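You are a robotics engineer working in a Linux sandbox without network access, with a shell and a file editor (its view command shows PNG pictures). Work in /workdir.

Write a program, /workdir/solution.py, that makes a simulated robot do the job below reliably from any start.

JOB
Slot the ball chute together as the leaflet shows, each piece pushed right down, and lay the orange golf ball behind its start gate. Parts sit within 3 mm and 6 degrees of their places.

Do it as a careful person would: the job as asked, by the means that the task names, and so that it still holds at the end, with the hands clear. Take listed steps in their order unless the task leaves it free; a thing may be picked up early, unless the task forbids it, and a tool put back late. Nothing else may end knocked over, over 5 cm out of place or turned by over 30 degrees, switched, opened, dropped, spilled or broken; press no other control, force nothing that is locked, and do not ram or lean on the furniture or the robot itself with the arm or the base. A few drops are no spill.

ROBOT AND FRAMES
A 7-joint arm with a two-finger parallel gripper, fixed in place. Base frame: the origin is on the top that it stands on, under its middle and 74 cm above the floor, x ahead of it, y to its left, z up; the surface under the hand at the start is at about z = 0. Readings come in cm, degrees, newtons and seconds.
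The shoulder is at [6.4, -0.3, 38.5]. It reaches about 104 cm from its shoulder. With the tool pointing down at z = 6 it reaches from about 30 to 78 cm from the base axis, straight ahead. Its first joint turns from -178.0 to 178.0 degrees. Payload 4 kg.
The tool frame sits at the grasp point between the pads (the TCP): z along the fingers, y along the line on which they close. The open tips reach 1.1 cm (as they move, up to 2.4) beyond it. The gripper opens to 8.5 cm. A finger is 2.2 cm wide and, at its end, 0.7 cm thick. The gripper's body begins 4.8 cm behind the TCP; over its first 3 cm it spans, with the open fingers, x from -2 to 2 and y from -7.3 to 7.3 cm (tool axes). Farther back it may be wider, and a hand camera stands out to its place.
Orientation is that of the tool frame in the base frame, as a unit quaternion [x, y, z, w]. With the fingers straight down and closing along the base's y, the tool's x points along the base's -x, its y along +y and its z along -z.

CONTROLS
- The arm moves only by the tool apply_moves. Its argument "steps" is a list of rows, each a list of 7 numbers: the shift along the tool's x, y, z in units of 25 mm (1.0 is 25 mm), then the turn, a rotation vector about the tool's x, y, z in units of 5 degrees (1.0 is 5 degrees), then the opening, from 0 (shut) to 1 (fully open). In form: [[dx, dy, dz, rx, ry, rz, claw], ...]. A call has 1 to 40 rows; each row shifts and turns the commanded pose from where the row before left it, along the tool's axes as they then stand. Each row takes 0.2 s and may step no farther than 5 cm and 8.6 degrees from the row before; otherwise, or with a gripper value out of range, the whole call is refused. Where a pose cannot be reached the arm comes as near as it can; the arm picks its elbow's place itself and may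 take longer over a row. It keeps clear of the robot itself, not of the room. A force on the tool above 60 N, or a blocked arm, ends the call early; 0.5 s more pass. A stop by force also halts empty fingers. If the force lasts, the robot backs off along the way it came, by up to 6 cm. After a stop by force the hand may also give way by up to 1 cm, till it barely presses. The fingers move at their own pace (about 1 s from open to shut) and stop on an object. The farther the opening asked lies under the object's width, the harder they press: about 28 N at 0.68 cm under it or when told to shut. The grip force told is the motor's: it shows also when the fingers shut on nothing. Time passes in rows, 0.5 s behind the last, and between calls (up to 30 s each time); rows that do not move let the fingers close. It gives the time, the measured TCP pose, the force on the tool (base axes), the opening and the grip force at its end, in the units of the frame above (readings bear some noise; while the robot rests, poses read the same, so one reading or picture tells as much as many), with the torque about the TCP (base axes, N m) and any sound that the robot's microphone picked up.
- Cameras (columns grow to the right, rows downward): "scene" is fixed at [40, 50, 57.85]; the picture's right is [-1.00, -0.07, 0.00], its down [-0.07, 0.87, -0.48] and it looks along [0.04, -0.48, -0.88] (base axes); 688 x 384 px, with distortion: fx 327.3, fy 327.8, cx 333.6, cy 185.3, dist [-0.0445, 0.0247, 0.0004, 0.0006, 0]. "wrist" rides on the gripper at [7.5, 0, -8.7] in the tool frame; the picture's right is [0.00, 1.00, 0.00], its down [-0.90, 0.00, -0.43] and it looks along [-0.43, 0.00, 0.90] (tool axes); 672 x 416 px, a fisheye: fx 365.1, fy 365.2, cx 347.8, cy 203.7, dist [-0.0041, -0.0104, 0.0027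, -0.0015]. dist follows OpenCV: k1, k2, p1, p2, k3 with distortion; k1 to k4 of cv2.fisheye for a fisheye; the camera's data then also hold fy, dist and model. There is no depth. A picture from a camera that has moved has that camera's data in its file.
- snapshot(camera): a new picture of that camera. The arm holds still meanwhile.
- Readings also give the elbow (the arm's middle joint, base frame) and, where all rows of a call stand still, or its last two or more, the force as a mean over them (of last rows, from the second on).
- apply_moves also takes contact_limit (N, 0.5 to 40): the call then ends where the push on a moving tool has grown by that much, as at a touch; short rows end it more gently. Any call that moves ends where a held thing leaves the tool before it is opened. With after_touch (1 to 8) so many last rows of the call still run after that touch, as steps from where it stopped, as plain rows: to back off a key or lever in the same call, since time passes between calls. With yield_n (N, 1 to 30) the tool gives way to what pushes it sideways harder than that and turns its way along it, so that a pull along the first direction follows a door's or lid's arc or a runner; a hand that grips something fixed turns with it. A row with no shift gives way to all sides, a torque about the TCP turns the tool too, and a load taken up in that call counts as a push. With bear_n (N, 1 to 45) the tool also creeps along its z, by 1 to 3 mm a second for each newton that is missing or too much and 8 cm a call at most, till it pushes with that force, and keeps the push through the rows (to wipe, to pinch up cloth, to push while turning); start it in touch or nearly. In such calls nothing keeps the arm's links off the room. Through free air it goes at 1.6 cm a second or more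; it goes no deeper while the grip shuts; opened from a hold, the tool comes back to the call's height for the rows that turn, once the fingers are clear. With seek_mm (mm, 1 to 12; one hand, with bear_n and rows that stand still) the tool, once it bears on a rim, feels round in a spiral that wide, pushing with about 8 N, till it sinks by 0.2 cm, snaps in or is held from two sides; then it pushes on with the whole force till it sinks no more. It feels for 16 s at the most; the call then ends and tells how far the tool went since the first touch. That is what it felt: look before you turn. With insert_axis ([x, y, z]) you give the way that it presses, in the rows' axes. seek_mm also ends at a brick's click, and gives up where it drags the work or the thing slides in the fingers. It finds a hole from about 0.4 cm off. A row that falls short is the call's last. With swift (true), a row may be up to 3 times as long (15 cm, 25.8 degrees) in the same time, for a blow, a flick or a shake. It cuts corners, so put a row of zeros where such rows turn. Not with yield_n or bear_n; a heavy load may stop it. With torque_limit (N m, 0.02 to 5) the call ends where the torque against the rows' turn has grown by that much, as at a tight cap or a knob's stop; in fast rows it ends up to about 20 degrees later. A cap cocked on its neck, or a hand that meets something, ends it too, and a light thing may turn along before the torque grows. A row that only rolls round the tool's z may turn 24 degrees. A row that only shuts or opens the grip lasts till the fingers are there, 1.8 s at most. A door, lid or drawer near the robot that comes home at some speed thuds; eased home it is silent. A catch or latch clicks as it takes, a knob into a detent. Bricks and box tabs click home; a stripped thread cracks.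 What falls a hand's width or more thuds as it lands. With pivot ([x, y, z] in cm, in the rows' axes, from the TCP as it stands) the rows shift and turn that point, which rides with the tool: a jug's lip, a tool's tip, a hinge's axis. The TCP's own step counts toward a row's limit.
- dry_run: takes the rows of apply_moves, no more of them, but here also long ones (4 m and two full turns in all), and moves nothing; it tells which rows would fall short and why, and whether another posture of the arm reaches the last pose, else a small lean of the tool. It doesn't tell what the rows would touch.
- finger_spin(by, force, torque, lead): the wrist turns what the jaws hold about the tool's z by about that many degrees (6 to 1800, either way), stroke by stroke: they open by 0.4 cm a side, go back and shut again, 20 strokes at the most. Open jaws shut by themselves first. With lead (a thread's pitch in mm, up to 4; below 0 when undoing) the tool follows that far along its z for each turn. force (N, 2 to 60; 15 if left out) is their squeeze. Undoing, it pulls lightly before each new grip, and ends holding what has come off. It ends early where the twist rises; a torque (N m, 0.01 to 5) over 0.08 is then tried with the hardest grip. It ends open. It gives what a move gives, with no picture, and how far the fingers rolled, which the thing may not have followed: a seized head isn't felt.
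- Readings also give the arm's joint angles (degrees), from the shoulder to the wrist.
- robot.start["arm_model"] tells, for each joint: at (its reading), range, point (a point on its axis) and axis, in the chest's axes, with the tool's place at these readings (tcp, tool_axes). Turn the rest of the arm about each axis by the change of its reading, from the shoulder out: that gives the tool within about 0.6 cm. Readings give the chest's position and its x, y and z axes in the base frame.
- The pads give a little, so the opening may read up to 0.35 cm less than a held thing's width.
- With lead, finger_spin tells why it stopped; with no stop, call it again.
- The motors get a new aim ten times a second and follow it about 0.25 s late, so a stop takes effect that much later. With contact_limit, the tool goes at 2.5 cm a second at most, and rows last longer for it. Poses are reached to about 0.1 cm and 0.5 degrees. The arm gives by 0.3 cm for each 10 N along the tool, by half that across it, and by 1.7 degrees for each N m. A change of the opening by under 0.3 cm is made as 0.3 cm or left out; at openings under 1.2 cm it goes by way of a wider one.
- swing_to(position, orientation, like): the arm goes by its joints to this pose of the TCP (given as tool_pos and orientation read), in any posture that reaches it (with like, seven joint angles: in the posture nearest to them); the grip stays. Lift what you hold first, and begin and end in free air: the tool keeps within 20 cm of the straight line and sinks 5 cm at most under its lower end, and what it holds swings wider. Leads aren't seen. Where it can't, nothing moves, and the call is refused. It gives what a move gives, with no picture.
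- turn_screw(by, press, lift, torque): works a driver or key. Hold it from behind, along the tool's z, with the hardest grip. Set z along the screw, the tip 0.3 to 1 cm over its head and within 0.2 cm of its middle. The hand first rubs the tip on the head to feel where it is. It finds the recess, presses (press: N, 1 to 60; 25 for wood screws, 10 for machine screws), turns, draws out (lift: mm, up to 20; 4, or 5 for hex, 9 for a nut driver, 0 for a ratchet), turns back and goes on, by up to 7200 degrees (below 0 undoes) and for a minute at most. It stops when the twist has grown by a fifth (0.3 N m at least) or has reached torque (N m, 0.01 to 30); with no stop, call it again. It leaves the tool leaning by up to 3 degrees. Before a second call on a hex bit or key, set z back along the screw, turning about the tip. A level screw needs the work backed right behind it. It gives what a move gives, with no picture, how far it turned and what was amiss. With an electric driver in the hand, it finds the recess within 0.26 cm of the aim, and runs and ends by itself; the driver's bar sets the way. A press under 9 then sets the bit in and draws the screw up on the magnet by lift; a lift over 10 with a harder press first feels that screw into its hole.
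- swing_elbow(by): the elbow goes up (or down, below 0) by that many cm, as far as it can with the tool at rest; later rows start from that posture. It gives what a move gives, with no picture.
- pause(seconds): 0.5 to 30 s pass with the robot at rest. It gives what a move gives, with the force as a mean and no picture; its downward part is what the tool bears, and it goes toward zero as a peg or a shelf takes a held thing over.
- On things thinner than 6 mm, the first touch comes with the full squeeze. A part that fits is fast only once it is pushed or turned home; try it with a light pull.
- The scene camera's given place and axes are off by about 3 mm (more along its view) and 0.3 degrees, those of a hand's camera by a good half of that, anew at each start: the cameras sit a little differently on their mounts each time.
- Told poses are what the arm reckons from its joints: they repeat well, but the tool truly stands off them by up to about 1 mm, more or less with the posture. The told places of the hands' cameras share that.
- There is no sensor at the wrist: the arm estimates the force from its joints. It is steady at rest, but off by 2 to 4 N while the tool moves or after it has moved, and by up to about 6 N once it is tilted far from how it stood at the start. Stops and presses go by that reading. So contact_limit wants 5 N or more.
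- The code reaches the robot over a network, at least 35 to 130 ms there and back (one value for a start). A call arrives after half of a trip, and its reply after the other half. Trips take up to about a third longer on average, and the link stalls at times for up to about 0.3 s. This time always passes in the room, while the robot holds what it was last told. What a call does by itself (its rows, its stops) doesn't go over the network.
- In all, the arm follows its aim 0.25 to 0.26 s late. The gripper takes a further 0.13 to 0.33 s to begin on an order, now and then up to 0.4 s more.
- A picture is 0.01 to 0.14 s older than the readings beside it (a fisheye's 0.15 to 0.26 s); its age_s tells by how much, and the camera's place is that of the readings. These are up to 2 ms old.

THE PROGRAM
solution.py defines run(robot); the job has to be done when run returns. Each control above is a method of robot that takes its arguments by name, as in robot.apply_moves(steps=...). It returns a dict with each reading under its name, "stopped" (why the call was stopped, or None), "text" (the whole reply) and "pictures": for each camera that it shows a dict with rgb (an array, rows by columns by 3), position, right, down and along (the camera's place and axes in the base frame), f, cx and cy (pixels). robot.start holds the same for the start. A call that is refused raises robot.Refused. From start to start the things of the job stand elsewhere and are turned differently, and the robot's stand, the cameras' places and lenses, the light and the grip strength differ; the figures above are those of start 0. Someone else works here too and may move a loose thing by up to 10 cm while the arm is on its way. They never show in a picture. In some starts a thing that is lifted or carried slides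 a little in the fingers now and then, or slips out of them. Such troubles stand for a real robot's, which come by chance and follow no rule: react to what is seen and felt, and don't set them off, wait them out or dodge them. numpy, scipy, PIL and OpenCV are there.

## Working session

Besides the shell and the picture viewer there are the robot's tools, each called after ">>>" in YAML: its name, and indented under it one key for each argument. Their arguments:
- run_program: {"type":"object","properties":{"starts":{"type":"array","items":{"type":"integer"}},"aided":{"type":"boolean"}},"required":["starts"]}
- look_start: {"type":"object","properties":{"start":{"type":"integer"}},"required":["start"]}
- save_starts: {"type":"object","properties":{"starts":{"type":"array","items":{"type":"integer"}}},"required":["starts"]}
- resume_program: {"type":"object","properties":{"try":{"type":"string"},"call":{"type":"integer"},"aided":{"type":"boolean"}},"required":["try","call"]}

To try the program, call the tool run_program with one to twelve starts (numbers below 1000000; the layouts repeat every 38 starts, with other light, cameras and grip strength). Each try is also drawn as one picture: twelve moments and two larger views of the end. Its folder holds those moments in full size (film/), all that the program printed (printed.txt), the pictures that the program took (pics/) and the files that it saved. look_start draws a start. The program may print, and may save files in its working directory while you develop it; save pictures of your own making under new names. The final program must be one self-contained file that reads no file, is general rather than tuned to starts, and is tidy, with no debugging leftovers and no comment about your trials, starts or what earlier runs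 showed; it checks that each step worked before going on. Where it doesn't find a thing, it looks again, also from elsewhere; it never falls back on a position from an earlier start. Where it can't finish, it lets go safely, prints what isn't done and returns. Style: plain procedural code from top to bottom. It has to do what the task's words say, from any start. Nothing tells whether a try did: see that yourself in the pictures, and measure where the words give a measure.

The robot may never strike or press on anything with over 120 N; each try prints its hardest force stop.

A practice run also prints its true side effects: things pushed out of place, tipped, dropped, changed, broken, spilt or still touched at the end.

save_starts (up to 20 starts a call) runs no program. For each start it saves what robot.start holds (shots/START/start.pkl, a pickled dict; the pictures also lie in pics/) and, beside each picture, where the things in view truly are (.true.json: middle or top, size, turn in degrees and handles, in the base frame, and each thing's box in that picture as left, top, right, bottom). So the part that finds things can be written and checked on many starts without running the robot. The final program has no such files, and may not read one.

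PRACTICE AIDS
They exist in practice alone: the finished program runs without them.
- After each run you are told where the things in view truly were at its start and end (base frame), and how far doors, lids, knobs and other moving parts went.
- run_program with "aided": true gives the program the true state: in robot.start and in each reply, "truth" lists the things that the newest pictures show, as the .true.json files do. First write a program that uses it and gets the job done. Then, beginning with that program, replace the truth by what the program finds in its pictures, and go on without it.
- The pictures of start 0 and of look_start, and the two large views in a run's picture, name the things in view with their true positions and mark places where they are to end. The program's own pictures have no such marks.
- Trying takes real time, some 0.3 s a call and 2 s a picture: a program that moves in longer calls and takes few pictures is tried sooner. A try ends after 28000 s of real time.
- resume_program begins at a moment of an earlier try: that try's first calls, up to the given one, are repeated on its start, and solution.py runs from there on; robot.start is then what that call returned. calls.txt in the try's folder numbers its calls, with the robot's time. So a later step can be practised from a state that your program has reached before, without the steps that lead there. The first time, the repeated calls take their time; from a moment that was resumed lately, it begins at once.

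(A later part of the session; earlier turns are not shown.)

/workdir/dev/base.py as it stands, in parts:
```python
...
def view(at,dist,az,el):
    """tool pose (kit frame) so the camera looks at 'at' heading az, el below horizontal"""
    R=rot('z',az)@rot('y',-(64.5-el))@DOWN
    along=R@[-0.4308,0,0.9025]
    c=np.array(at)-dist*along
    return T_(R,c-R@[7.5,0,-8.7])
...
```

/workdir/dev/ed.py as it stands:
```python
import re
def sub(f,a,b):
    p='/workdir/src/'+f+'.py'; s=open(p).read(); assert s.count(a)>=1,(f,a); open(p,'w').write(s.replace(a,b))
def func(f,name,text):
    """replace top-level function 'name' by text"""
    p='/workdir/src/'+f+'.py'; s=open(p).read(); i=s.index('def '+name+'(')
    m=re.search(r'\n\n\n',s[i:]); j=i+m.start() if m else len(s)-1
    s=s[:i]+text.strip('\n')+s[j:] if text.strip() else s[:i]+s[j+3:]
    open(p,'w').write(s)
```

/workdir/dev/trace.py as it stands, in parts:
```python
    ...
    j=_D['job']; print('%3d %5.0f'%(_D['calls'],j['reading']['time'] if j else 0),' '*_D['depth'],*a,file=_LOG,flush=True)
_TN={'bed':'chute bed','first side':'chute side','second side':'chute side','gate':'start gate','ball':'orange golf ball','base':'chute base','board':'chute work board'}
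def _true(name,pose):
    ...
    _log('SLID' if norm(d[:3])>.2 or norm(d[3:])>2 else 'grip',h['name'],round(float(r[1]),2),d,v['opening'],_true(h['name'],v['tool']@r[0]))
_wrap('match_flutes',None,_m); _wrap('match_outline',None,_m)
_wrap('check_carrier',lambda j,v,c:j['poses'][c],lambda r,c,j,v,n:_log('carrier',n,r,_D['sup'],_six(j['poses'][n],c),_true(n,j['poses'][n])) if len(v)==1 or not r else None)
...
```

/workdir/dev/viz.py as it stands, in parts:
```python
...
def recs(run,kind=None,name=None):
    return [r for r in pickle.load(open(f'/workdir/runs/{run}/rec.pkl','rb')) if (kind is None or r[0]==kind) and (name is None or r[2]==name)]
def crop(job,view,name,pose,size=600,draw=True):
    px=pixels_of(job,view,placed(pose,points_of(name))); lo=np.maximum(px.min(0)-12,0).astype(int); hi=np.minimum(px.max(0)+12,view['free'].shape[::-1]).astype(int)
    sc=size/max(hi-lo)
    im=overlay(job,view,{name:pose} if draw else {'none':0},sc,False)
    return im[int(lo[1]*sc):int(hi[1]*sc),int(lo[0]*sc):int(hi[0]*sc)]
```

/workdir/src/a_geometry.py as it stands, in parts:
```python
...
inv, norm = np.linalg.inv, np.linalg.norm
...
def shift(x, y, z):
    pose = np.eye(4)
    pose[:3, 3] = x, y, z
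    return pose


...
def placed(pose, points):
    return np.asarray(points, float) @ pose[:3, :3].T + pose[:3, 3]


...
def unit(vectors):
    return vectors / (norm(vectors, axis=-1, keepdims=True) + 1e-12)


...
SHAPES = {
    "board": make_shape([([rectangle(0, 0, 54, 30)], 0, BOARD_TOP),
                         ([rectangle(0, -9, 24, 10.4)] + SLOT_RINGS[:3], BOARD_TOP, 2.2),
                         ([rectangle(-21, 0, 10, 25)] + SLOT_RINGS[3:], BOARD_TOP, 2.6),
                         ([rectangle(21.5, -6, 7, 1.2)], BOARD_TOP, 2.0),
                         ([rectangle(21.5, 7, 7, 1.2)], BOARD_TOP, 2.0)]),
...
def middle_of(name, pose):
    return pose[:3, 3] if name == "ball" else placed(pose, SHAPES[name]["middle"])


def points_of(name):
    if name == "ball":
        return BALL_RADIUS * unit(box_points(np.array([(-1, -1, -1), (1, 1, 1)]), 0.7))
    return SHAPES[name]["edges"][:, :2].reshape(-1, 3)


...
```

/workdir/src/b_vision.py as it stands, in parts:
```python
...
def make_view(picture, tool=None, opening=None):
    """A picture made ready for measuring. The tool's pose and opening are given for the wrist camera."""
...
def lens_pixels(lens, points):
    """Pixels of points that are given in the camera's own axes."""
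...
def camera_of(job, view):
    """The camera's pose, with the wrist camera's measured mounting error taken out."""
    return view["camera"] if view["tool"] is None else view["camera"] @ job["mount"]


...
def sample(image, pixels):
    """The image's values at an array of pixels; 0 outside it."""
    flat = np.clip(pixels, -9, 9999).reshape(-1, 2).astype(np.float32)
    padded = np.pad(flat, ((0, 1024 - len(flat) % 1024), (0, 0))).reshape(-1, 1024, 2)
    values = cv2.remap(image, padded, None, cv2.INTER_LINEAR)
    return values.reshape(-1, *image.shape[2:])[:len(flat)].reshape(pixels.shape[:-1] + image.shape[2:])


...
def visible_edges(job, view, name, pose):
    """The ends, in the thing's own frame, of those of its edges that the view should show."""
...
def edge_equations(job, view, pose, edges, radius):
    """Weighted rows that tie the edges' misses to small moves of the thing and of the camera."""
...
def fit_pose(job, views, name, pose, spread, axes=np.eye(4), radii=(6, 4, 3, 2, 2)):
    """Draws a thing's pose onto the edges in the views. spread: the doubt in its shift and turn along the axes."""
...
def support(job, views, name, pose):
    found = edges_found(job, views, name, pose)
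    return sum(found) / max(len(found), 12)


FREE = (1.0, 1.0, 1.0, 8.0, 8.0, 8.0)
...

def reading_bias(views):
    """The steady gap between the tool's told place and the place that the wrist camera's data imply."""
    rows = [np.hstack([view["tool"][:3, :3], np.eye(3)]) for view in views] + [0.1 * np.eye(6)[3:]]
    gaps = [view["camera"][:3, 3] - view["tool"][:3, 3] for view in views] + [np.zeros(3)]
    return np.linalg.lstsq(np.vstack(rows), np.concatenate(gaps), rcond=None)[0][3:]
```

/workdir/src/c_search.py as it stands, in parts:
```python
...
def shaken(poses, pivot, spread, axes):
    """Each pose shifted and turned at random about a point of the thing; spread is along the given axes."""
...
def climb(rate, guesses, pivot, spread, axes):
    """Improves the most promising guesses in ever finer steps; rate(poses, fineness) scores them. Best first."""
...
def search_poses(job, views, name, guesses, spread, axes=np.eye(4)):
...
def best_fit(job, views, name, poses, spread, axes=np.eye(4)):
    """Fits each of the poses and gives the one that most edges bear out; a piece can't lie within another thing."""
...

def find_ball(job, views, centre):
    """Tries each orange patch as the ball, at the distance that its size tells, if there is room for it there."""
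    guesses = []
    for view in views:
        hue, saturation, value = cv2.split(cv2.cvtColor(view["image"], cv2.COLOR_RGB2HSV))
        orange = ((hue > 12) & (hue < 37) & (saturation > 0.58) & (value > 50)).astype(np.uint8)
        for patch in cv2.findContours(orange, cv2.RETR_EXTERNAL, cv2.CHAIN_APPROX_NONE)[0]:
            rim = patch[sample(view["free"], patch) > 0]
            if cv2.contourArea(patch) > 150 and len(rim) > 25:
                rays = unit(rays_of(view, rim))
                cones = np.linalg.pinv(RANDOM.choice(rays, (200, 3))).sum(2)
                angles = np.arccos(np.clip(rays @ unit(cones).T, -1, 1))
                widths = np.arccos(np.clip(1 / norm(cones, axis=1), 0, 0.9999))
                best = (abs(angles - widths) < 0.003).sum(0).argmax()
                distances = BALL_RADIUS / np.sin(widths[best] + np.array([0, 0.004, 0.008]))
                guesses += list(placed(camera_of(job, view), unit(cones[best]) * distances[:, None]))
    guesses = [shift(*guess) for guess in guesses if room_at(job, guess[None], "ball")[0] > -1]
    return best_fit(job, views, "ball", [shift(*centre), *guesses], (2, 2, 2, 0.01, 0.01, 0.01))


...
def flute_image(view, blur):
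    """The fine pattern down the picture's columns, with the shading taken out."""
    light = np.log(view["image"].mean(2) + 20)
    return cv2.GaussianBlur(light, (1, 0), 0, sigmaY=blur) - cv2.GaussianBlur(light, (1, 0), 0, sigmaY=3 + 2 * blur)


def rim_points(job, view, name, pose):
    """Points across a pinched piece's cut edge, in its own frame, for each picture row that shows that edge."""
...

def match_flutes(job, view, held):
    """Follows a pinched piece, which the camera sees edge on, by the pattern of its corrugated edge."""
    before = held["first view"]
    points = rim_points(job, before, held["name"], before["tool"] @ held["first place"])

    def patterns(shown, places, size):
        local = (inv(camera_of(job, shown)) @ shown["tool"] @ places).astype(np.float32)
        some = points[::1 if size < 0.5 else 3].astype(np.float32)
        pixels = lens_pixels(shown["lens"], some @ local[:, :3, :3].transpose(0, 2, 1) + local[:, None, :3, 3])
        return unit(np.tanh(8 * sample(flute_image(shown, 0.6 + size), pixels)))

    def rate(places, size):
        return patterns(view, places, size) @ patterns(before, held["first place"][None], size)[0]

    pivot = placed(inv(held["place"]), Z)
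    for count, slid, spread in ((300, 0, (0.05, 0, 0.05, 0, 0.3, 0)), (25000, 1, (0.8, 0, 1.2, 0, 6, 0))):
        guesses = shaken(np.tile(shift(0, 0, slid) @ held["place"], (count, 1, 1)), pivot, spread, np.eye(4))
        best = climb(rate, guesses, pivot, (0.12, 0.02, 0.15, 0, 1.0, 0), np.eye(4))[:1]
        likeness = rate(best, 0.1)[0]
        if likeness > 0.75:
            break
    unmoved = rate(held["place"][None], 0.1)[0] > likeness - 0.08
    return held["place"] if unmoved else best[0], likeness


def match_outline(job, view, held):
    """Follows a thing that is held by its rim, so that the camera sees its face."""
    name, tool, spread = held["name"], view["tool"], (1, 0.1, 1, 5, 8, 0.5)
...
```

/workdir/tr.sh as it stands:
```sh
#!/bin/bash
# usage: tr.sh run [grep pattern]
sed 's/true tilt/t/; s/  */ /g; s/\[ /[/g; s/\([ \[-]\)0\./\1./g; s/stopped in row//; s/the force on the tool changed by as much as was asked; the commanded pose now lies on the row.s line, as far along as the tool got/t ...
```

View /workdir/start0/pics/000_scene.png

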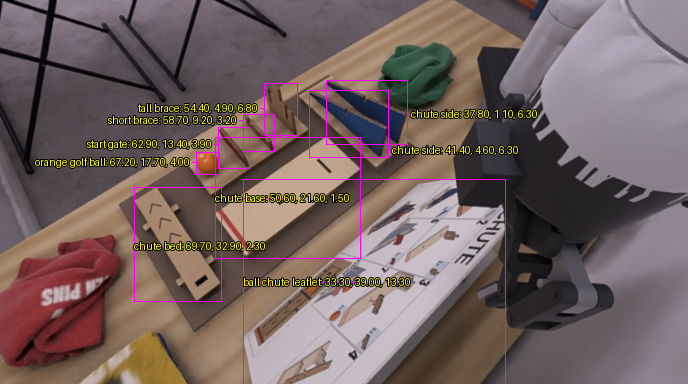

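```bash
cd /workdir && ./tr.sh 018_start45 'inspect|PLAN|LETGO|DROP|SLID|BLOCK' 200; echo; ./tr.sh 018_start47 'inspect|PLAN|LETGO|DROP|SLID|BLOCK' 200 | head -40; nproc; ls runs/018_start45
```

```text
 33 48 inspect tall brace True .77 moved [-.05 -.03 .11 .13 -.21 .19] ERR [.09 -.17 -.09] t 0 yaw 135.0
 33 48 PLAN tall brace pinch [.00 7.80 -.00 90.00 .00 .00] seat [-8.50 .00 .00 69.28 -69.28 -69.28] wrist [48.75 33.79 -50.82] [41.83 24.99 -66.51] 0s
 70 89 inspect tall brace True .76 moved [-.02 -.05 .12 .75 -.22 .20] SEAT [-.07 .10 -.07] [-.23 -.49 -.30] ERR [.02 -.17 -.13] t 0 yaw 135.0
 82 101 inspect short brace True .83 moved [-.04 -.14 .11 -.39 -.57 .02] ERR [.03 -.17 -.29] t 0 yaw 135.0
 82 101 PLAN short brace pinch [.00 3.10 -.00 90.00 .00 .00] seat [3.00 .00 .00 69.28 -69.28 -69.28] wrist [53.85 36.32 -55.59] [52.52 34.36 -71.51] 0s
130 152 inspect short brace True .83 moved [-.04 .07 -.02 .68 -.04 .09] SEAT [-.00 .11 -.08] [-.08 -.58 -.10] ERR [.10 -.11 -.23] t 0 yaw 135.0
142 164 inspect bed True .9 moved [.05 .02 .03 1.32 -.27 -.04] ERR [.07 -.13 -.03] t 0 yaw -45.0
142 164 PLAN bed span [6.00 .00 1.28 180.00 .00 .00] seat [-8.50 .00 7.65 .00 20.00 .00] wrist [70.17 65.22 -74.60] [57.45 63.20 13.02] 7s
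192 227 inspect bed True .75 moved [.43 -.07 -.15 .21 .07 .12] SEAT [.30 -.01 -.10] [.44 -.20 -.26] ERR [.13 -.16 -.20] t 20 yaw 45.0
204 239 inspect first side True .78 moved [-.14 -.04 .04 -.25 .42 .22] ERR [.07 -.10 -.16] t 0 yaw -45.0
204 239 PLAN first side pinch [-3.36 8.96 -.00 89.75 -7.85 -7.85] seat [.00 2.85 .00 90.00 .00 .00] wrist [37.00 24.86 -33.40] [50.86 47.64 13.13] 0s
258 302 inspect first side True .76 moved [-.09 .71 -1.53 15.22 -5.61 -.38] SEAT [-.07 .09 .46] [15.19 .18 -5.92] ERR [.06 -.01 .34] t 1 yaw 45.0
258 302 PLAN first side pinch [-3.36 8.96 -.00 89.75 -7.85 -7.85] seat [.00 2.85 .00 90.00 .00 .00] wrist [53.60 57.14 28.86] [50.88 47.65 13.12] 0s
277 325 SLID first side .77 [.03 -.00 -.03 -.00 -5.08 .00] .65 ERR [.05 -.15 .28] t 6 yaw 45.0
303 359 SLID first side .62 [-.03 -.05 .11 -.00 -4.75 -.00] .65 ERR [.01 -.11 .25] t 6 yaw 43.0
303 359 BLOCKED first side [.00 .00 -.00] miss [.04 -.03 2.15] [1.7, 3.4, 1.6]
307 364 SLID first side .6 [.01 .00 -.01 .00 -4.12 .00] .65 ERR [.01 -.16 .20] t 7 yaw 43.0
311 373 BLOCKED first side [.16 .05 -.00] miss [.23 .09 5.73] [-.5, 1.0, .8]
315 376 SLID first side .57 [.15 -.01 -.29 -.00 -16.70 -.00] .65 ERR [-.01 -.18 .24] t 19 yaw 43.0
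323 388 BLOCKED first side [-.16 -.05 .00] miss [.16 .17 8.19] [-3.2, .3, 4.2]
323 388 LETGO RuntimeError: it would not go down into its place
342 409 inspect first side False .48 moved [.15 -1.85 -.00 17.62 -2.05 2.36] ERR [.57 -9.79 12.83] t 106 yaw 51.0
366 434 inspect first side True .73 moved [.06 .04 -.01 .21 .01 .26] ERR [.17 -.16 -.15] t 106 yaw 51.0

 32 43 inspect tall brace True .83 moved [-.05 -.04 .08 -.15 .08 -.15] ERR [.08 -.03 -.07] t 0 yaw -180.0
 32 43 PLAN tall brace pinch [.00 7.80 -.00 90.00 .00 .00] seat [-8.50 .00 .00 69.28 -69.28 -69.28] wrist [54.29 42.00 -50.87] [46.99 31.95 -65.24] 1s
 78 90 inspect tall brace True .76 moved [.06 -.01 -.00 .44 -.04 .37] SEAT [.02 -.03 -.07] [-.21 -.16 -.19] ERR [.13 -.11 -.10] t 0 yaw -180.0
 90 100 inspect short brace True .86 moved [-.02 -.15 .05 -.09 -.04 -.01] ERR [.10 -.04 -.26] t 0 yaw -180.0
 90 100 PLAN short brace pinch [.00 3.10 -.00 90.00 .00 .00] seat [3.00 .00 .00 69.28 -69.28 -69.28] wrist [59.02 44.38 -54.77] [57.57 42.25 -69.97] 0s
134 146 inspect short brace True .81 moved [.02 .09 -.06 .58 -.30 .39] SEAT [.02 -.02 -.08] [-.36 -.37 -.24] ERR [.16 -.06 -.20] t 0 yaw -180.0
146 159 inspect bed True .96 moved [.03 .00 -.00 -.00 -.17 -.04] ERR [.13 -.06 -.05] t 0 yaw .0
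146 159 PLAN bed span [5.44 -.11 1.52 -173.38 1.07 -30.57] seat [-8.50 .00 7.65 .00 20.00 .00] wrist [71.48 64.38 -90.79] [52.95 41.06 26.97] 3s
161 179 SLID bed .98 [-.33 .04 .67 -.12 -3.08 .04] 4.47 ERR [.06 -.08 -.02] t 3 yaw .0
194 219 inspect bed True .88 moved [.15 .03 -.17 .54 -.58 -.07] SEAT [.16 .03 -.05] [.54 -.45 -.31] ERR [.06 -.02 -.11] t 20 yaw 90.0
206 230 inspect first side True .89 moved [-.04 -.07 .04 -.50 .14 -.09] ERR [.14 -.05 -.15] t 0 yaw .0
206 230 PLAN first side pinch [-3.36 8.96 -.00 89.75 -7.85 -7.85] seat [.00 2.85 .00 90.00 .00 .00] wrist [42.55 32.54 -38.35] [55.80 54.56 15.13] 0s
255 289 inspect first side True .96 moved [-.07 .02 -.02 -.10 -.14 .16] SEAT [-.05 .03 -.07] [-.14 -.10 -.39] ERR [.05 -.10 -.16] t 0 yaw 90.0
267 301 inspect second side True .97 moved [-.04 -.04 .02 -.31 .17 .04] ERR [.15 -.04 -.12] t 0 yaw .0
267 301 PLAN second side pinch [-3.36 8.96 -.00 89.75 -7.85 -7.85] seat [.00 -2.85 .00 90.00 .00 .00] wrist [38.67 27.68 -32.11] [57.80 57.26 20.16] 0s
304 345 SLID second side .77 [-.55 .00 .46 -.00 -.11 .00] .63 ERR [-.63 -.09 .18] t 1 yaw 90.0
320 363 inspect second side True .76 moved [.20 -.13 -.09 -.50 -.02 .02] SEAT [-.45 -.03 .14] [-.48 -.21 -.29] ERR [-.44 -.05 .05] t 0 yaw 90.0
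320 363 PLAN second side pinch [-3.36 8.96 -.00 89.75 -7.85 -7.85] seat [.00 -2.85 .00 90.00 .00 .00] wrist [57.19 56.14 19.49] [57.81 57.28 20.16] 0s
351 397 SLID second side .9 [.11 -.00 -.10 .00 -9.32 -.00] .63 ERR [-.40 -.08 .07] t 10 yaw 90.0
351 397 BLOCKED second side [.00 .00 .00] miss [.08 -.05 2.06] [.4, .2, 2.8]
370 417 SLID second side .87 [.07 -.00 -.06 -.00 -5.54 .00] .63 ERR [-.41 -.09 .08] t 6 yaw 90.0
370 417 BLOCKED second side [.00 .00 .00] miss [-.22 -.07 2.77] [1.3, .4, .7]
391 438 SLID second side .84 [.07 .00 -.06 -.00 -5.90 -.00] .63 ERR [-.41 -.04 .08] t 6 yaw 90.0
391 438 BLOCKED second side [.07 .15 .00] miss [.37 -.11 2.77] [1.4, 1.1, 2.0]
402 452 SLID second side .79 [.09 .00 -.07 .00 -6.30 .00] .63 ERR [-.36 -.05 .07] t 7 yaw 90.0
402 452 BLOCKED second side [-.07 -.15 .00] miss [.03 -.02 2.66] [1.7, -1.2, 2.3]
423 472 SLID second side .77 [.06 .00 -.03 .00 -4.65 -.00] .63 ERR [-.32 -.04 .07] t 5 yaw 90.0
423 472 BLOCKED second side [.07 -.15 -.00] miss [-.23 -.12 2.96] [2.4, .6, 1.8]
444 493 SLID second side .78 [.08 -.00 -.09 -.00 -4.77 .00] .63 ERR [-.33 -.07 .06] t 5 yaw 90.0
444 493 BLOCKED second side [-.07 .15 .00] miss [.06 .05 3.05] [2.8, 1.7, 2.0]
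454 506 SLID second side .74 [.11 .00 -.06 .00 -7.04 .00] .63 ERR [-.29 -.04 .06] t 7 yaw 90.0
454 506 BLOCKED second side [.14 .00 .00] miss [.10 -.21 2.55] [1.2, 1.5, 2.8]
469 526 SLID second side .72 [.17 -.00 -.12 -.00 -8.98 .00] .63 ERR [-.32 -.11 .12] t 9 yaw 90.0
469 526 BLOCKED second side [-.14 -.00 .00] miss [.07 .02 2.31] [3.7, .8, 2.0]
469 526 LETGO RuntimeError: it would not go down into its place
488 551 inspect second side True .97 moved [.60 -.82 .05 .18 -.00 2.06] SEAT [.49 -.03 1.31] [.05 7.04 .03] ERR [.06 -.07 -.18] t 7 yaw 90.0
488 551 PLAN second side pinch [-3.36 8.96 -.00 89.75 -7.85 -7.85] seat [.00 -2.85 .00 90.00 .00 .00] wrist [62.16 71.86 18.52] [57.78 57.23 20.15] 0s
534 606 inspect second side True .98 moved [-.05 -.05 -.04 -.06 .04 .20] SEAT [-.03 .02 -.07] [.13 -.04 -.32] ERR [.05 -.02 -.16] t 0 yaw 90.0
546 616 inspect gate True .91 moved [.01 -.13 .11 -.73 -.07 -.33] ERR [.07 -.07 -.20] t 0 yaw -180.0
546 616 PLAN gate pinch [.00 5.00 -.00 90.00 .00 .00] seat [-.78 .00 4.20 69.28 -69.28 -69.28] wrist [64.39 55.42 -57.92] [54.17 43.35 -68.62] 0s
2
calls.txt
film
film.png
pics
printed.txt
rec.pkl
solution.py
trace.txt
```

```bash
cd /workdir && cat > t7.py <<'EOF'
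from dev.viz import *
import os
TN={'bed':'chute bed','first side':'chute side','second side':'chute side','gate':'start gate'}
def align(job,views,names):
    s=[]
    for v in views:
        tot=np.zeros(3)
        edges={n:visible_edges(job,v,n,job['poses'][n]) for n in names}
        for radius in (5,3,2):
            rows=[np.eye(3)/0.05]; miss=[-tot/0.05]
            for n in names:
                a,_,m=edge_equations(job,v,shift(*tot)@job['poses'][n],edges[n],radius); rows.append(a[:,:3]); miss.append(m)
            tot+=np.linalg.lstsq(np.vstack(rows),np.concatenate(miss),rcond=None)[0]
        s.append(tot)
    s=np.array(s)
    return [{**v,'camera':shift(*(s.mean(0)-k))@v['camera']} for v,k in zip(views,s)],s
res=[]
for run in sys.argv[1:]:
    for r in recs(run,'inspect')[:14]:
        _,call,name,job,vs,p,q,truth=r
        if name=='ball': continue
        views=[make_view(*v) for v in vs]
        job['poses'][name]=p
        out=[]
        for names in (None,['board'],['board','base']):
            job['poses'][name]=p
            vv,s=(views,np.zeros((1,3))) if names is None else align(job,views,names)
            del job['poses'][name]
            f=best_fit(job,vv,name,[p@shift(0,0,z) for z in (0,.35,-.35)],FREE)
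            out.append(support(job,vv,name,f)); out.append(abs(s-s.mean(0)).max())
        res.append(out); print(run,call,name,np.array(out))
print(np.mean(res,0))
EOF
python t7.py 018_start45 018_start47 017_start40 017_start43 | cut -c5-
```

```text
start45 33 tall brace [0.77 0.00 0.75 0.03 0.77 0.04]
start45 70 tall brace [0.76 0.00 0.80 0.06 0.80 0.06]
start45 82 short brace [0.58 0.00 0.63 0.04 0.68 0.05]
start45 130 short brace [0.83 0.00 0.90 0.06 0.86 0.06]
start45 142 bed [0.90 0.00 0.97 0.05 0.97 0.05]
start45 192 bed [0.57 0.00 0.73 0.06 0.72 0.07]
start45 204 first side [0.78 0.00 0.92 0.10 0.93 0.09]
start45 258 first side [0.61 0.00 0.90 0.11 0.88 0.09]
start45 342 first side [0.29 0.00 0.30 0.06 0.30 0.09]
start45 366 first side [0.70 0.00 0.75 0.09 0.75 0.09]
start47 32 tall brace [0.83 0.00 0.80 0.02 0.79 0.02]
start47 78 tall brace [0.76 0.00 0.74 0.02 0.75 0.02]
start47 90 short brace [0.86 0.00 0.87 0.04 0.85 0.03]
start47 134 short brace [0.81 0.00 0.84 0.02 0.82 0.05]
start47 146 bed [0.96 0.00 0.97 0.05 0.96 0.05]
start47 194 bed [0.88 0.00 0.88 0.02 0.88 0.02]
start47 206 first side [0.89 0.00 0.90 0.04 0.90 0.05]
start47 255 first side [0.95 0.00 0.89 0.04 0.89 0.04]
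start47 267 second side [0.97 0.00 0.97 0.03 0.98 0.04]
start47 320 second side [0.76 0.00 0.75 0.02 0.75 0.02]
start47 488 second side [0.56 0.00 0.54 0.02 0.54 0.02]
start47 534 second side [0.98 0.00 0.98 0.02 0.98 0.02]
start47 546 gate [0.91 0.00 0.88 0.03 0.89 0.03]
start47 581 gate [0.42 0.00 0.35 0.03 0.32 0.03]
start40 33 tall brace [0.78 0.00 0.77 0.03 0.76 0.03]
start40 79 tall brace [0.79 0.00 0.78 0.04 0.81 0.03]
start40 91 short brace [0.59 0.00 0.60 0.03 0.61 0.03]
start40 135 short brace [0.86 0.00 0.87 0.03 0.86 0.04]
start40 147 bed [0.98 0.00 0.97 0.04 0.97 0.05]
start40 199 bed [0.81 0.00 0.86 0.04 0.86 0.04]
start40 211 first side [0.87 0.00 0.90 0.02 0.89 0.02]
start40 262 first side [0.87 0.00 0.87 0.04 0.86 0.03]
start40 274 second side [0.93 0.00 0.97 0.04 0.95 0.04]
start40 329 second side [0.93 0.00 0.98 0.03 0.98 0.02]
start40 341 gate [0.84 0.00 0.90 0.03 0.89 0.03]
start40 396 gate [0.87 0.00 0.85 0.03 0.86 0.03]
start43 32 tall brace [0.72 0.00 0.77 0.04 0.75 0.04]
start43 74 tall brace [0.83 0.00 0.81 0.04 0.83 0.03]
start43 86 short brace [0.58 0.00 0.67 0.05 0.68 0.05]
start43 129 short brace [0.85 0.00 0.78 0.05 0.85 0.04]
start43 141 bed [0.98 0.00 0.99 0.03 0.99 0.04]
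start43 190 bed [0.91 0.00 0.91 0.03 0.92 0.03]
start43 202 first side [0.90 0.00 0.95 0.03 0.94 0.03]
start43 249 first side [0.88 0.00 0.89 0.07 0.89 0.07]
start43 261 second side [0.97 0.00 0.97 0.01 0.97 0.01]
start43 310 second side [0.94 0.00 0.96 0.05 0.96 0.04]
start43 322 gate [0.79 0.00 0.84 0.06 0.86 0.06]
start43 370 gate [0.90 0.00 0.86 0.05 0.92 0.04]
1 0.00 0.83 0.04 0.83 0.04]
```

```bash
cd /workdir && cat > t8.py <<'EOF'
from dev.viz import *
r=recs('017_start40','inspect','short brace')[0]
_,call,name,job,vs,p,q,truth=r
views=[make_view(*v) for v in vs]
job['poses'].pop(name,None)
f=best_fit(job,views,name,[p@shift(0,0,z) for z in (0,.35,-.35)],FREE)
print(six(f,p),six(q,p),support(job,views,name,f),support(job,views,name,q),support(job,views,name,p), job['poses']['board'][2,3])
print([t for t in truth if t['name']==name])
ims=[[cv2.resize(crop(job,v,name,x,600),(600,330)) for v in views] for x in (p,f,q)]
cv2.imwrite('/tmp/m.png',np.vstack([np.hstack(i) for i in ims])[...,::-1])
EOF
python t8.py
```

```text
[ 0.14  0.06  0.19 -3.22  0.37  0.20] [ 0.19  0.04  0.18 -0.20 -0.33 -0.17] 0.5888888888888889 0.8 0.44086021505376344 -0.04289187524685423
[{'name': 'short brace', 'centre': [40.0, 43.0, 3.2], 'size': [9.2, 0.6, 4.1], 'yaw': -180.0, 'tilt': 0, 'foot_top_z': [1.1, 5.2]}]
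```

View /tmp/m.png

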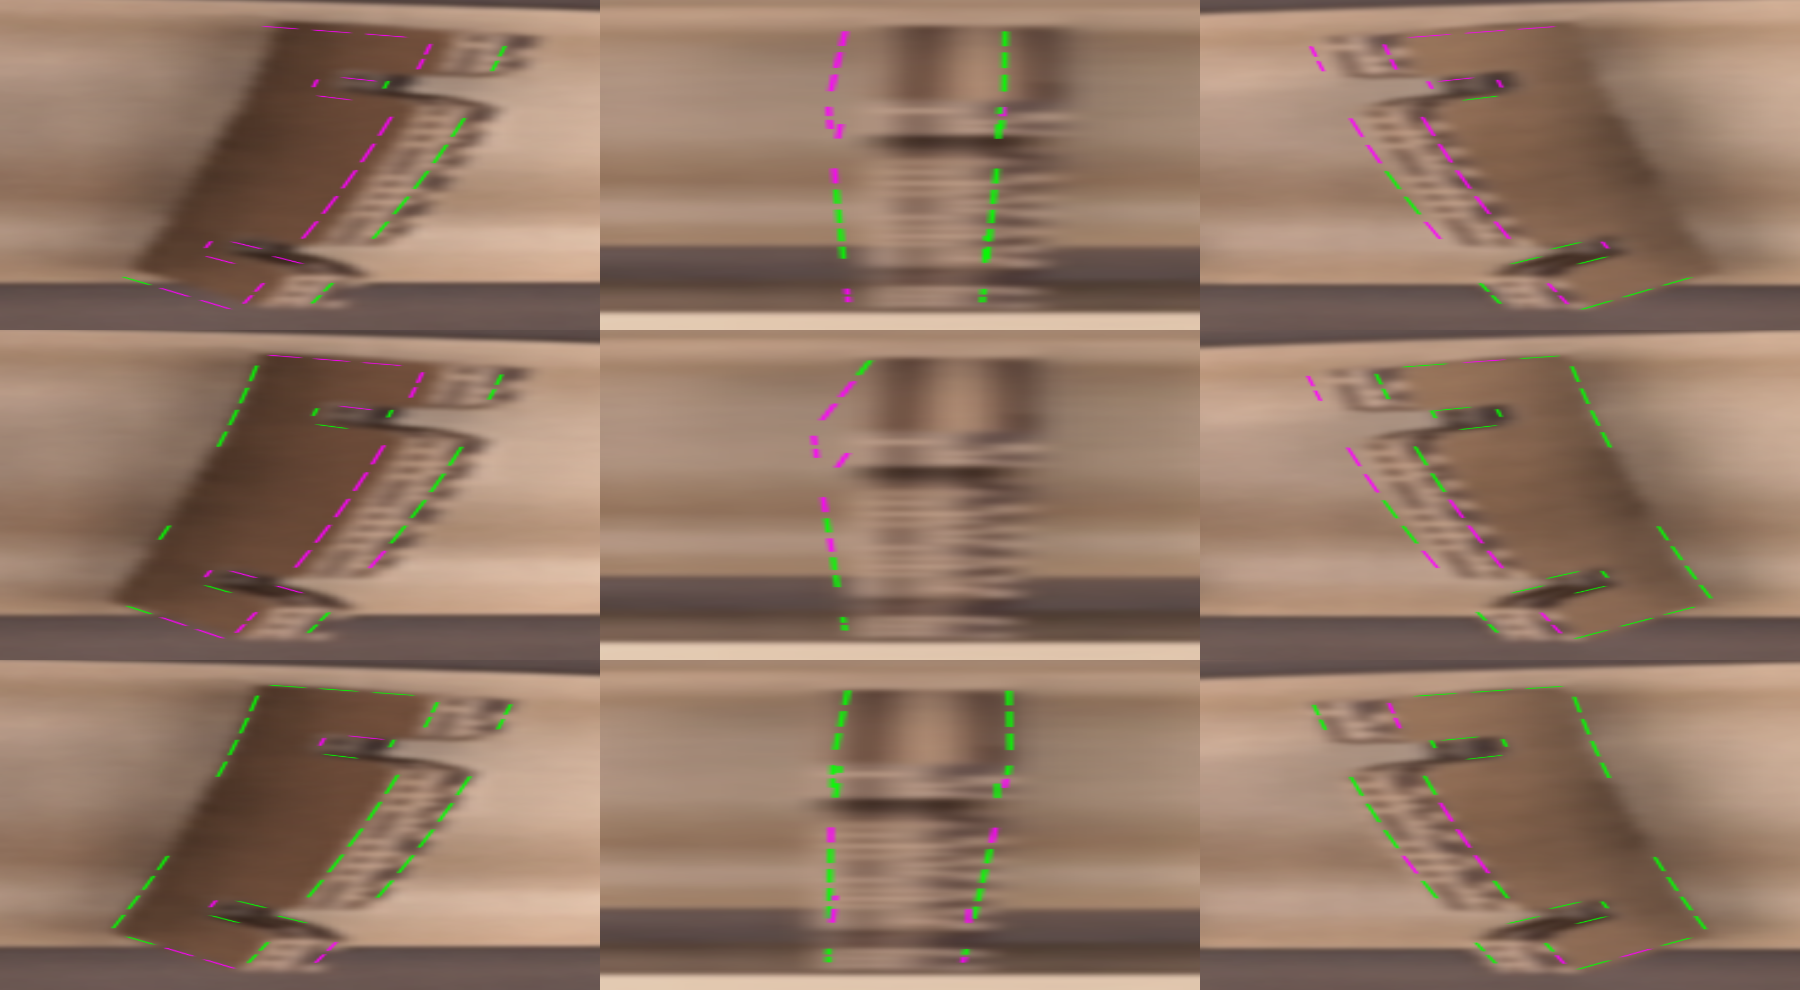

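```bash
cd /workdir && cp -r src /tmp/src_018 && python - <<'EOF'
import sys; sys.path.insert(0,'dev')
from ed import *
sub('b_vision','''def reading_bias(views):''','''def aligned(job, views):
    """The views, each shifted so that they agree on where the board is; the arm's error varies with its posture."""
    fits = [fit_pose(job, [view], "board", job["poses"]["board"], (0.05,) * 3 + (0.001,) * 3, radii=(5, 3, 2)) for view in views]
    places = np.array(fits)[:, :3, 3]
    return [{**view, "camera": shift(*places.mean(0) - place) @ view["camera"]} for view, place in zip(views, places)]


def reading_bias(views):''')
sub('c_search','''def find_ball(job, views, centre):''','''def measure_piece(job, views, name, likely):
    """Fits a piece from its likely poses. A pose farther off is taken only if it is clearly borne out better."""
    starts = [pose @ shift(0, 0, z) for pose in likely for z in (0, 0.17, -0.17, 0.35, -0.35)]
    near = best_fit(job, views, name, starts, (0.3, 0.3, 0.3, 1.5, 1.5, 1.5))
    if support(job, views, name, near) > 0.85:
        return near
    guesses = shaken(np.repeat(likely, 8000, 0), SHAPES[name]["middle"], (0.7, 0.7, 0.7, 8, 8, 8), np.eye(4))
    far = best_fit(job, views, name, [near, *search_poses(job, views, name, guesses, (0.3, 0.3, 0.3, 3, 3, 3))], FREE)
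    apart = norm(placed(far, points_of(name)) - placed(near, points_of(name)), axis=1).max()
    return far if support(job, views, name, far) > support(job, views, name, near) + min(apart / 8, 0.1) else near


def find_ball(job, views, centre):''')
func('c_search','match_flutes','''
def match_flutes(job, view, held):
    """Follows a pinched piece, which the camera sees edge on, by the pattern of its corrugated edge."""
    before = held["first view"]
    points = rim_points(job, before, held["name"], before["tool"] @ held["first place"])

    def patterns(shown, places, size):
        local = (inv(camera_of(job, shown)) @ shown["tool"] @ places).astype(np.float32)
        some = points[::1 if size < 0.5 else 3].astype(np.float32)
        pixels = lens_pixels(shown["lens"], some @ local[:, :3, :3].transpose(0, 2, 1) + local[:, None, :3, 3])
        return unit(np.tanh(8 * sample(flute_image(shown, 0.6 + size), pixels)))

    def rate(places, size):
        return patterns(view, places, size) @ patterns(before, held["first place"][None], size)[0]

    # The pattern nearly repeats, so each wider guess (not slid, slid a little, slid far) must be clearly more alike.
    pivot, place, likeness = placed(inv(held["place"]), Z), held["place"], 0
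    for count, slid in ((100, 0), (600, 0.1), (25000, 1)):
        spread = slid * np.array([0.8, 0, 1.2, 0, 6, 0])
        guesses = shaken(np.tile(shift(0, 0, slid) @ held["place"], (count, 1, 1)), pivot, spread, np.eye(4))
        best = climb(rate, guesses, pivot, np.sqrt(slid) * np.array([0.12, 0, 0.15, 0, 1, 0]) + (0, 0.03, 0, 0.3, 0, 0.3), np.eye(4))
        if rate(best[:1], 0.1)[0] > likeness + 0.08:
            place, likeness = best[0] if slid else place, rate(best[:1], 0.1)[0]
        if likeness > 0.85:
            break
    return place, likeness
''')
EOF
cat > t9.py <<'EOF'
from dev.viz import *
TN={'bed':'chute bed','first side':'chute side','second side':'chute side','gate':'start gate'}
def err(job,name,pose,truth):
    m=middle_of(name,pose); c=[t for t in truth if t['name']==TN.get(name,name)]
    if not c: return np.zeros(3)*np.nan
    t=min(c,key=lambda t:norm(t['centre']-m)); return (m-t['centre'])@job['poses']['board'][:3,:3]
n=0
for run in sys.argv[1:]:
    for r in recs(run,'match'):
        _,call,name,job,vs,h,old,truth=r
        if not h['grip']['pinch'] or call>480: continue
        if old[1]>.93 and np.allclose(old[0],h['place']): continue
        v,v0=[make_view(*x) for x in vs]; h['first view']=v0
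        t=time.time(); new=match_flutes(job,v,h); t=time.time()-t
        def d(p):
            d=six(p@inv(h['place']),shift(0,0,1.4)); d[:3]=placed(p@inv(h['place']),1.4*Z)-1.4*Z; return d
        n+=1
        if norm(middle_of(name,new[0])-middle_of(name,old[0]))>.08 or norm(d(new[0])[3:]-d(old[0])[3:])>.8:
            print(run[2:],call,name,'old %.2f'%old[1],d(old[0]),err(job,name,v['tool']@old[0],truth),'new %.2f'%new[1],d(new[0]),err(job,name,v['tool']@new[0],truth),'%.0fs'%t,flush=True)
print(n)
EOF
(timeout 550 python t9.py 018_start45 018_start47 018_start62 017_start40 017_start41 017_start42 > /tmp/a.txt &  timeout 550 python t9.py 017_start43 017_start44 017_start45 017_start46 017_start48 017_start51 017_start52 017_start54 > /tmp/b.txt; wait); cat /tmp/a.txt /tmp/b.txt | sed 's/  */ /g; s/\[ /[/g; s/\([ \[-]\)0\./\1./g'
```

```text
8_start45 273 first side old .88 [-.01 .07 .06 -.00 .15 .00] [.02 -.23 .21] new .87 [.00 .00 .00 -.00 .00 .00] [.04 -.18 .27] 1s
8_start45 277 first side old .77 [.03 -.00 -.03 -.00 -5.08 .00] [.05 -.15 .28] new .86 [.03 .01 -.07 1.17 -5.14 -.09] [.05 -.12 .31] 4s
8_start45 303 first side old .62 [-.03 -.05 .11 -.00 -4.75 -.00] [.01 -.11 .25] new .79 [.04 .04 -.14 .57 -6.52 -.75] [.02 -.13 .38] 4s
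8_start45 307 first side old .60 [.01 .00 -.01 .00 -4.12 .00] [.01 -.16 .20] new .76 [.11 .09 -.30 .11 -5.85 -.76] [.03 -.19 .38] 4s
8_start47 304 second side old .77 [-.55 .00 .46 -.00 -.11 .00] [-.63 -.09 .18] new .94 [.27 -.00 .61 .04 -.04 -.22] [.15 -.08 -.10] 1s
8_start47 423 second side old .77 [.06 .00 -.03 .00 -4.65 -.00] [-.32 -.04 .07] new .71 [-.05 -.01 .14 -.70 -3.22 -.31] [-.31 -.05 -.02] 3s
8_start47 454 second side old .74 [.11 .00 -.06 .00 -7.04 .00] [-.29 -.04 .06] new .75 [.09 -.02 -.04 .53 -6.79 .83] [-.28 -.02 .05] 4s
8_start62 156 short brace old .81 [.05 .00 -.09 -.00 -2.76 -.00] [-.12 -.02 .32] new .81 [.06 -.02 -.10 1.06 -2.62 .16] [-.08 -.03 .33] 2s
8_start62 191 short brace old .73 [.03 -.01 -.06 .00 -2.40 .00] [-.03 .03 .37] new .73 [.04 -.03 -.07 1.06 -2.36 -.06] [-.00 .03 .38] 2s
8_start62 217 short brace old .62 [-.10 .00 .05 -.00 -4.14 -.00] [-.15 .13 .28] new .62 [.19 .00 -.21 -.02 -.68 .31] [-.14 -.13 .59] 2s
7_start40 313 second side old .97 [.01 -.04 -.03 -.00 .66 .00] [.04 -.01 -.26] new .95 [-.00 -.00 -.00 -.00 -.00 .00] [-.01 -.05 -.33] 0s
7_start40 360 gate old .91 [.15 .01 -.12 -.00 1.41 -.00] [-.01 -.16 -.14] new .95 [.00 -.00 -.00 .00 -.00 -.00] [.01 .01 -.26] 0s
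7_start40 380 gate old .92 [.01 -.01 -.02 .00 .75 -.00] [-.02 -.20 -.09] new .96 [-.16 -.02 .09 .16 -.82 .38] [-.01 -.02 -.20] 0s
7_start41 234 first side old .94 [.01 .14 -.03 -.00 .09 .00] [.04 -.07 -.11] new .97 [.00 .00 .00 -.00 .00 -.00] [.01 .07 -.14] 0s
7_start41 300 second side old .95 [.00 .08 .01 .00 -.01 .00] [-.01 -.10 -.11] new .98 [.00 -.00 .00 .00 .00 -.00] [-.01 -.02 -.11] 0s
7_start42 363 gate old .89 [.18 -.01 -.16 .00 1.83 -.00] [.02 -.15 -.12] new .86 [.00 .00 .00 .00 .00 -.00] [.01 .05 -.28] 0s
108
7_start43 113 short brace old .87 [-.07 .01 .09 -.00 -.46 -.00] [.05 .25 -.32] new .86 [.00 .00 .00 .00 .00 -.00] [.06 .17 -.23] 1s
7_start43 340 gate old .86 [.15 .02 -.13 .00 1.34 .00] [-.04 .02 -.21] new .90 [.00 .00 .00 .00 .00 -.00] [-.02 .19 -.33] 0s
7_start44 216 first side old .97 [-.01 .10 -.01 .00 .05 .00] [.01 -.08 -.15] new .97 [.00 .00 .00 .00 .00 -.00] [.02 .02 -.16] 1s
7_start44 279 second side old .98 [-.03 .10 .04 .00 .05 .00] [-.02 -.09 -.15] new .95 [-.00 -.00 -.00 -.00 -.00 -.00] [.02 .01 -.12] 1s
7_start44 354 gate old .92 [.20 -.00 -.12 -.00 1.73 -.00] [-.05 -.23 -.07] new .90 [-.00 -.00 .00 .00 .00 .00] [-.05 -.01 -.19] 0s
7_start45 255 first side old .90 [.03 .11 .02 .00 -.15 .00] [.20 -.17 -.19] new .86 [.00 .00 -.00 .00 .00 -.00] [.18 -.05 -.16] 1s
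7_start45 322 second side old .97 [.01 .10 -.05 .00 -.02 .00] [.13 -.18 -.21] new .92 [-.00 -.00 .00 .00 -.00 .00] [.10 -.08 -.25] 1s
7_start45 386 gate old .89 [.13 .01 -.15 .00 1.34 .00] [.02 -.32 -.10] new .86 [-.00 -.00 .00 .00 -.00 .00] [.03 -.16 -.25] 1s
7_start46 345 gate old .93 [.06 .03 -.06 .00 .72 -.00] [.03 -.09 -.24] new .95 [-.00 -.00 -.00 .00 -.00 -.00] [.06 -.01 -.29] 0s
7_start48 226 first side old .28 [.18 -.02 .34 .00 -.04 .00] [-.01 -.19 -.23] new .63 [.05 -.18 .09 .43 .03 .13] [.21 -.09 -.01] 3s
7_start48 296 second side old .97 [.02 .10 -.05 .00 .03 .00] [.04 -.03 -.11] new .94 [.00 .00 .00 .00 -.00 -.00] [.00 .07 -.15] 1s
7_start48 364 gate old .92 [.21 -.01 -.19 -.00 1.69 -.00] [-.01 -.26 -.08] new .91 [.00 .00 .00 -.00 .00 -.00] [-.02 -.03 -.28] 1s
7_start51 358 gate old .89 [.12 -.01 -.08 .00 .96 -.00] [-.05 -.15 -.34] new .92 [.00 -.00 .00 .00 -.00 -.00] [-.05 -.02 -.42] 0s
7_start52 297 second side old .97 [-.01 -.09 -.02 -.00 .08 .00] [.03 .02 -.19] new .93 [-.00 -.00 .00 -.00 -.00 .00] [.04 -.07 -.22] 1s
7_start52 359 gate old .93 [.10 .00 -.08 -.00 1.16 -.00] [.01 -.11 -.21] new .90 [-.00 .00 .00 -.00 .00 -.00] [.01 .00 -.29] 0s
7_start54 332 gate old .81 [.13 .01 -.10 .00 .93 -.00] [-.05 -.30 -.22] new .83 [.00 -.00 .00 .00 .00 .00] [-.04 -.16 -.32] 2s
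7_start54 346 gate old .72 [.10 -.00 -.44 .00 7.38 -.00] [-.03 -.50 .09] new .76 [-.23 .03 -.18 -.40 5.46 -.19] [-.06 -.15 -.17] 2s
7_start54 350 gate old .64 [-.38 -.01 .32 .00 -2.79 -.00] [-.01 -.07 -.26] new .66 [-.17 .02 .18 -.60 -1.41 -.07] [-.04 -.30 -.15] 2s
7_start54 365 gate old .68 [.40 -.01 -.33 -.00 2.37 -.00] [-.03 -.54 .02] new .71 [-.00 .00 .00 -.00 -.00 -.00] [-.04 -.09 -.27] 2s
122
```

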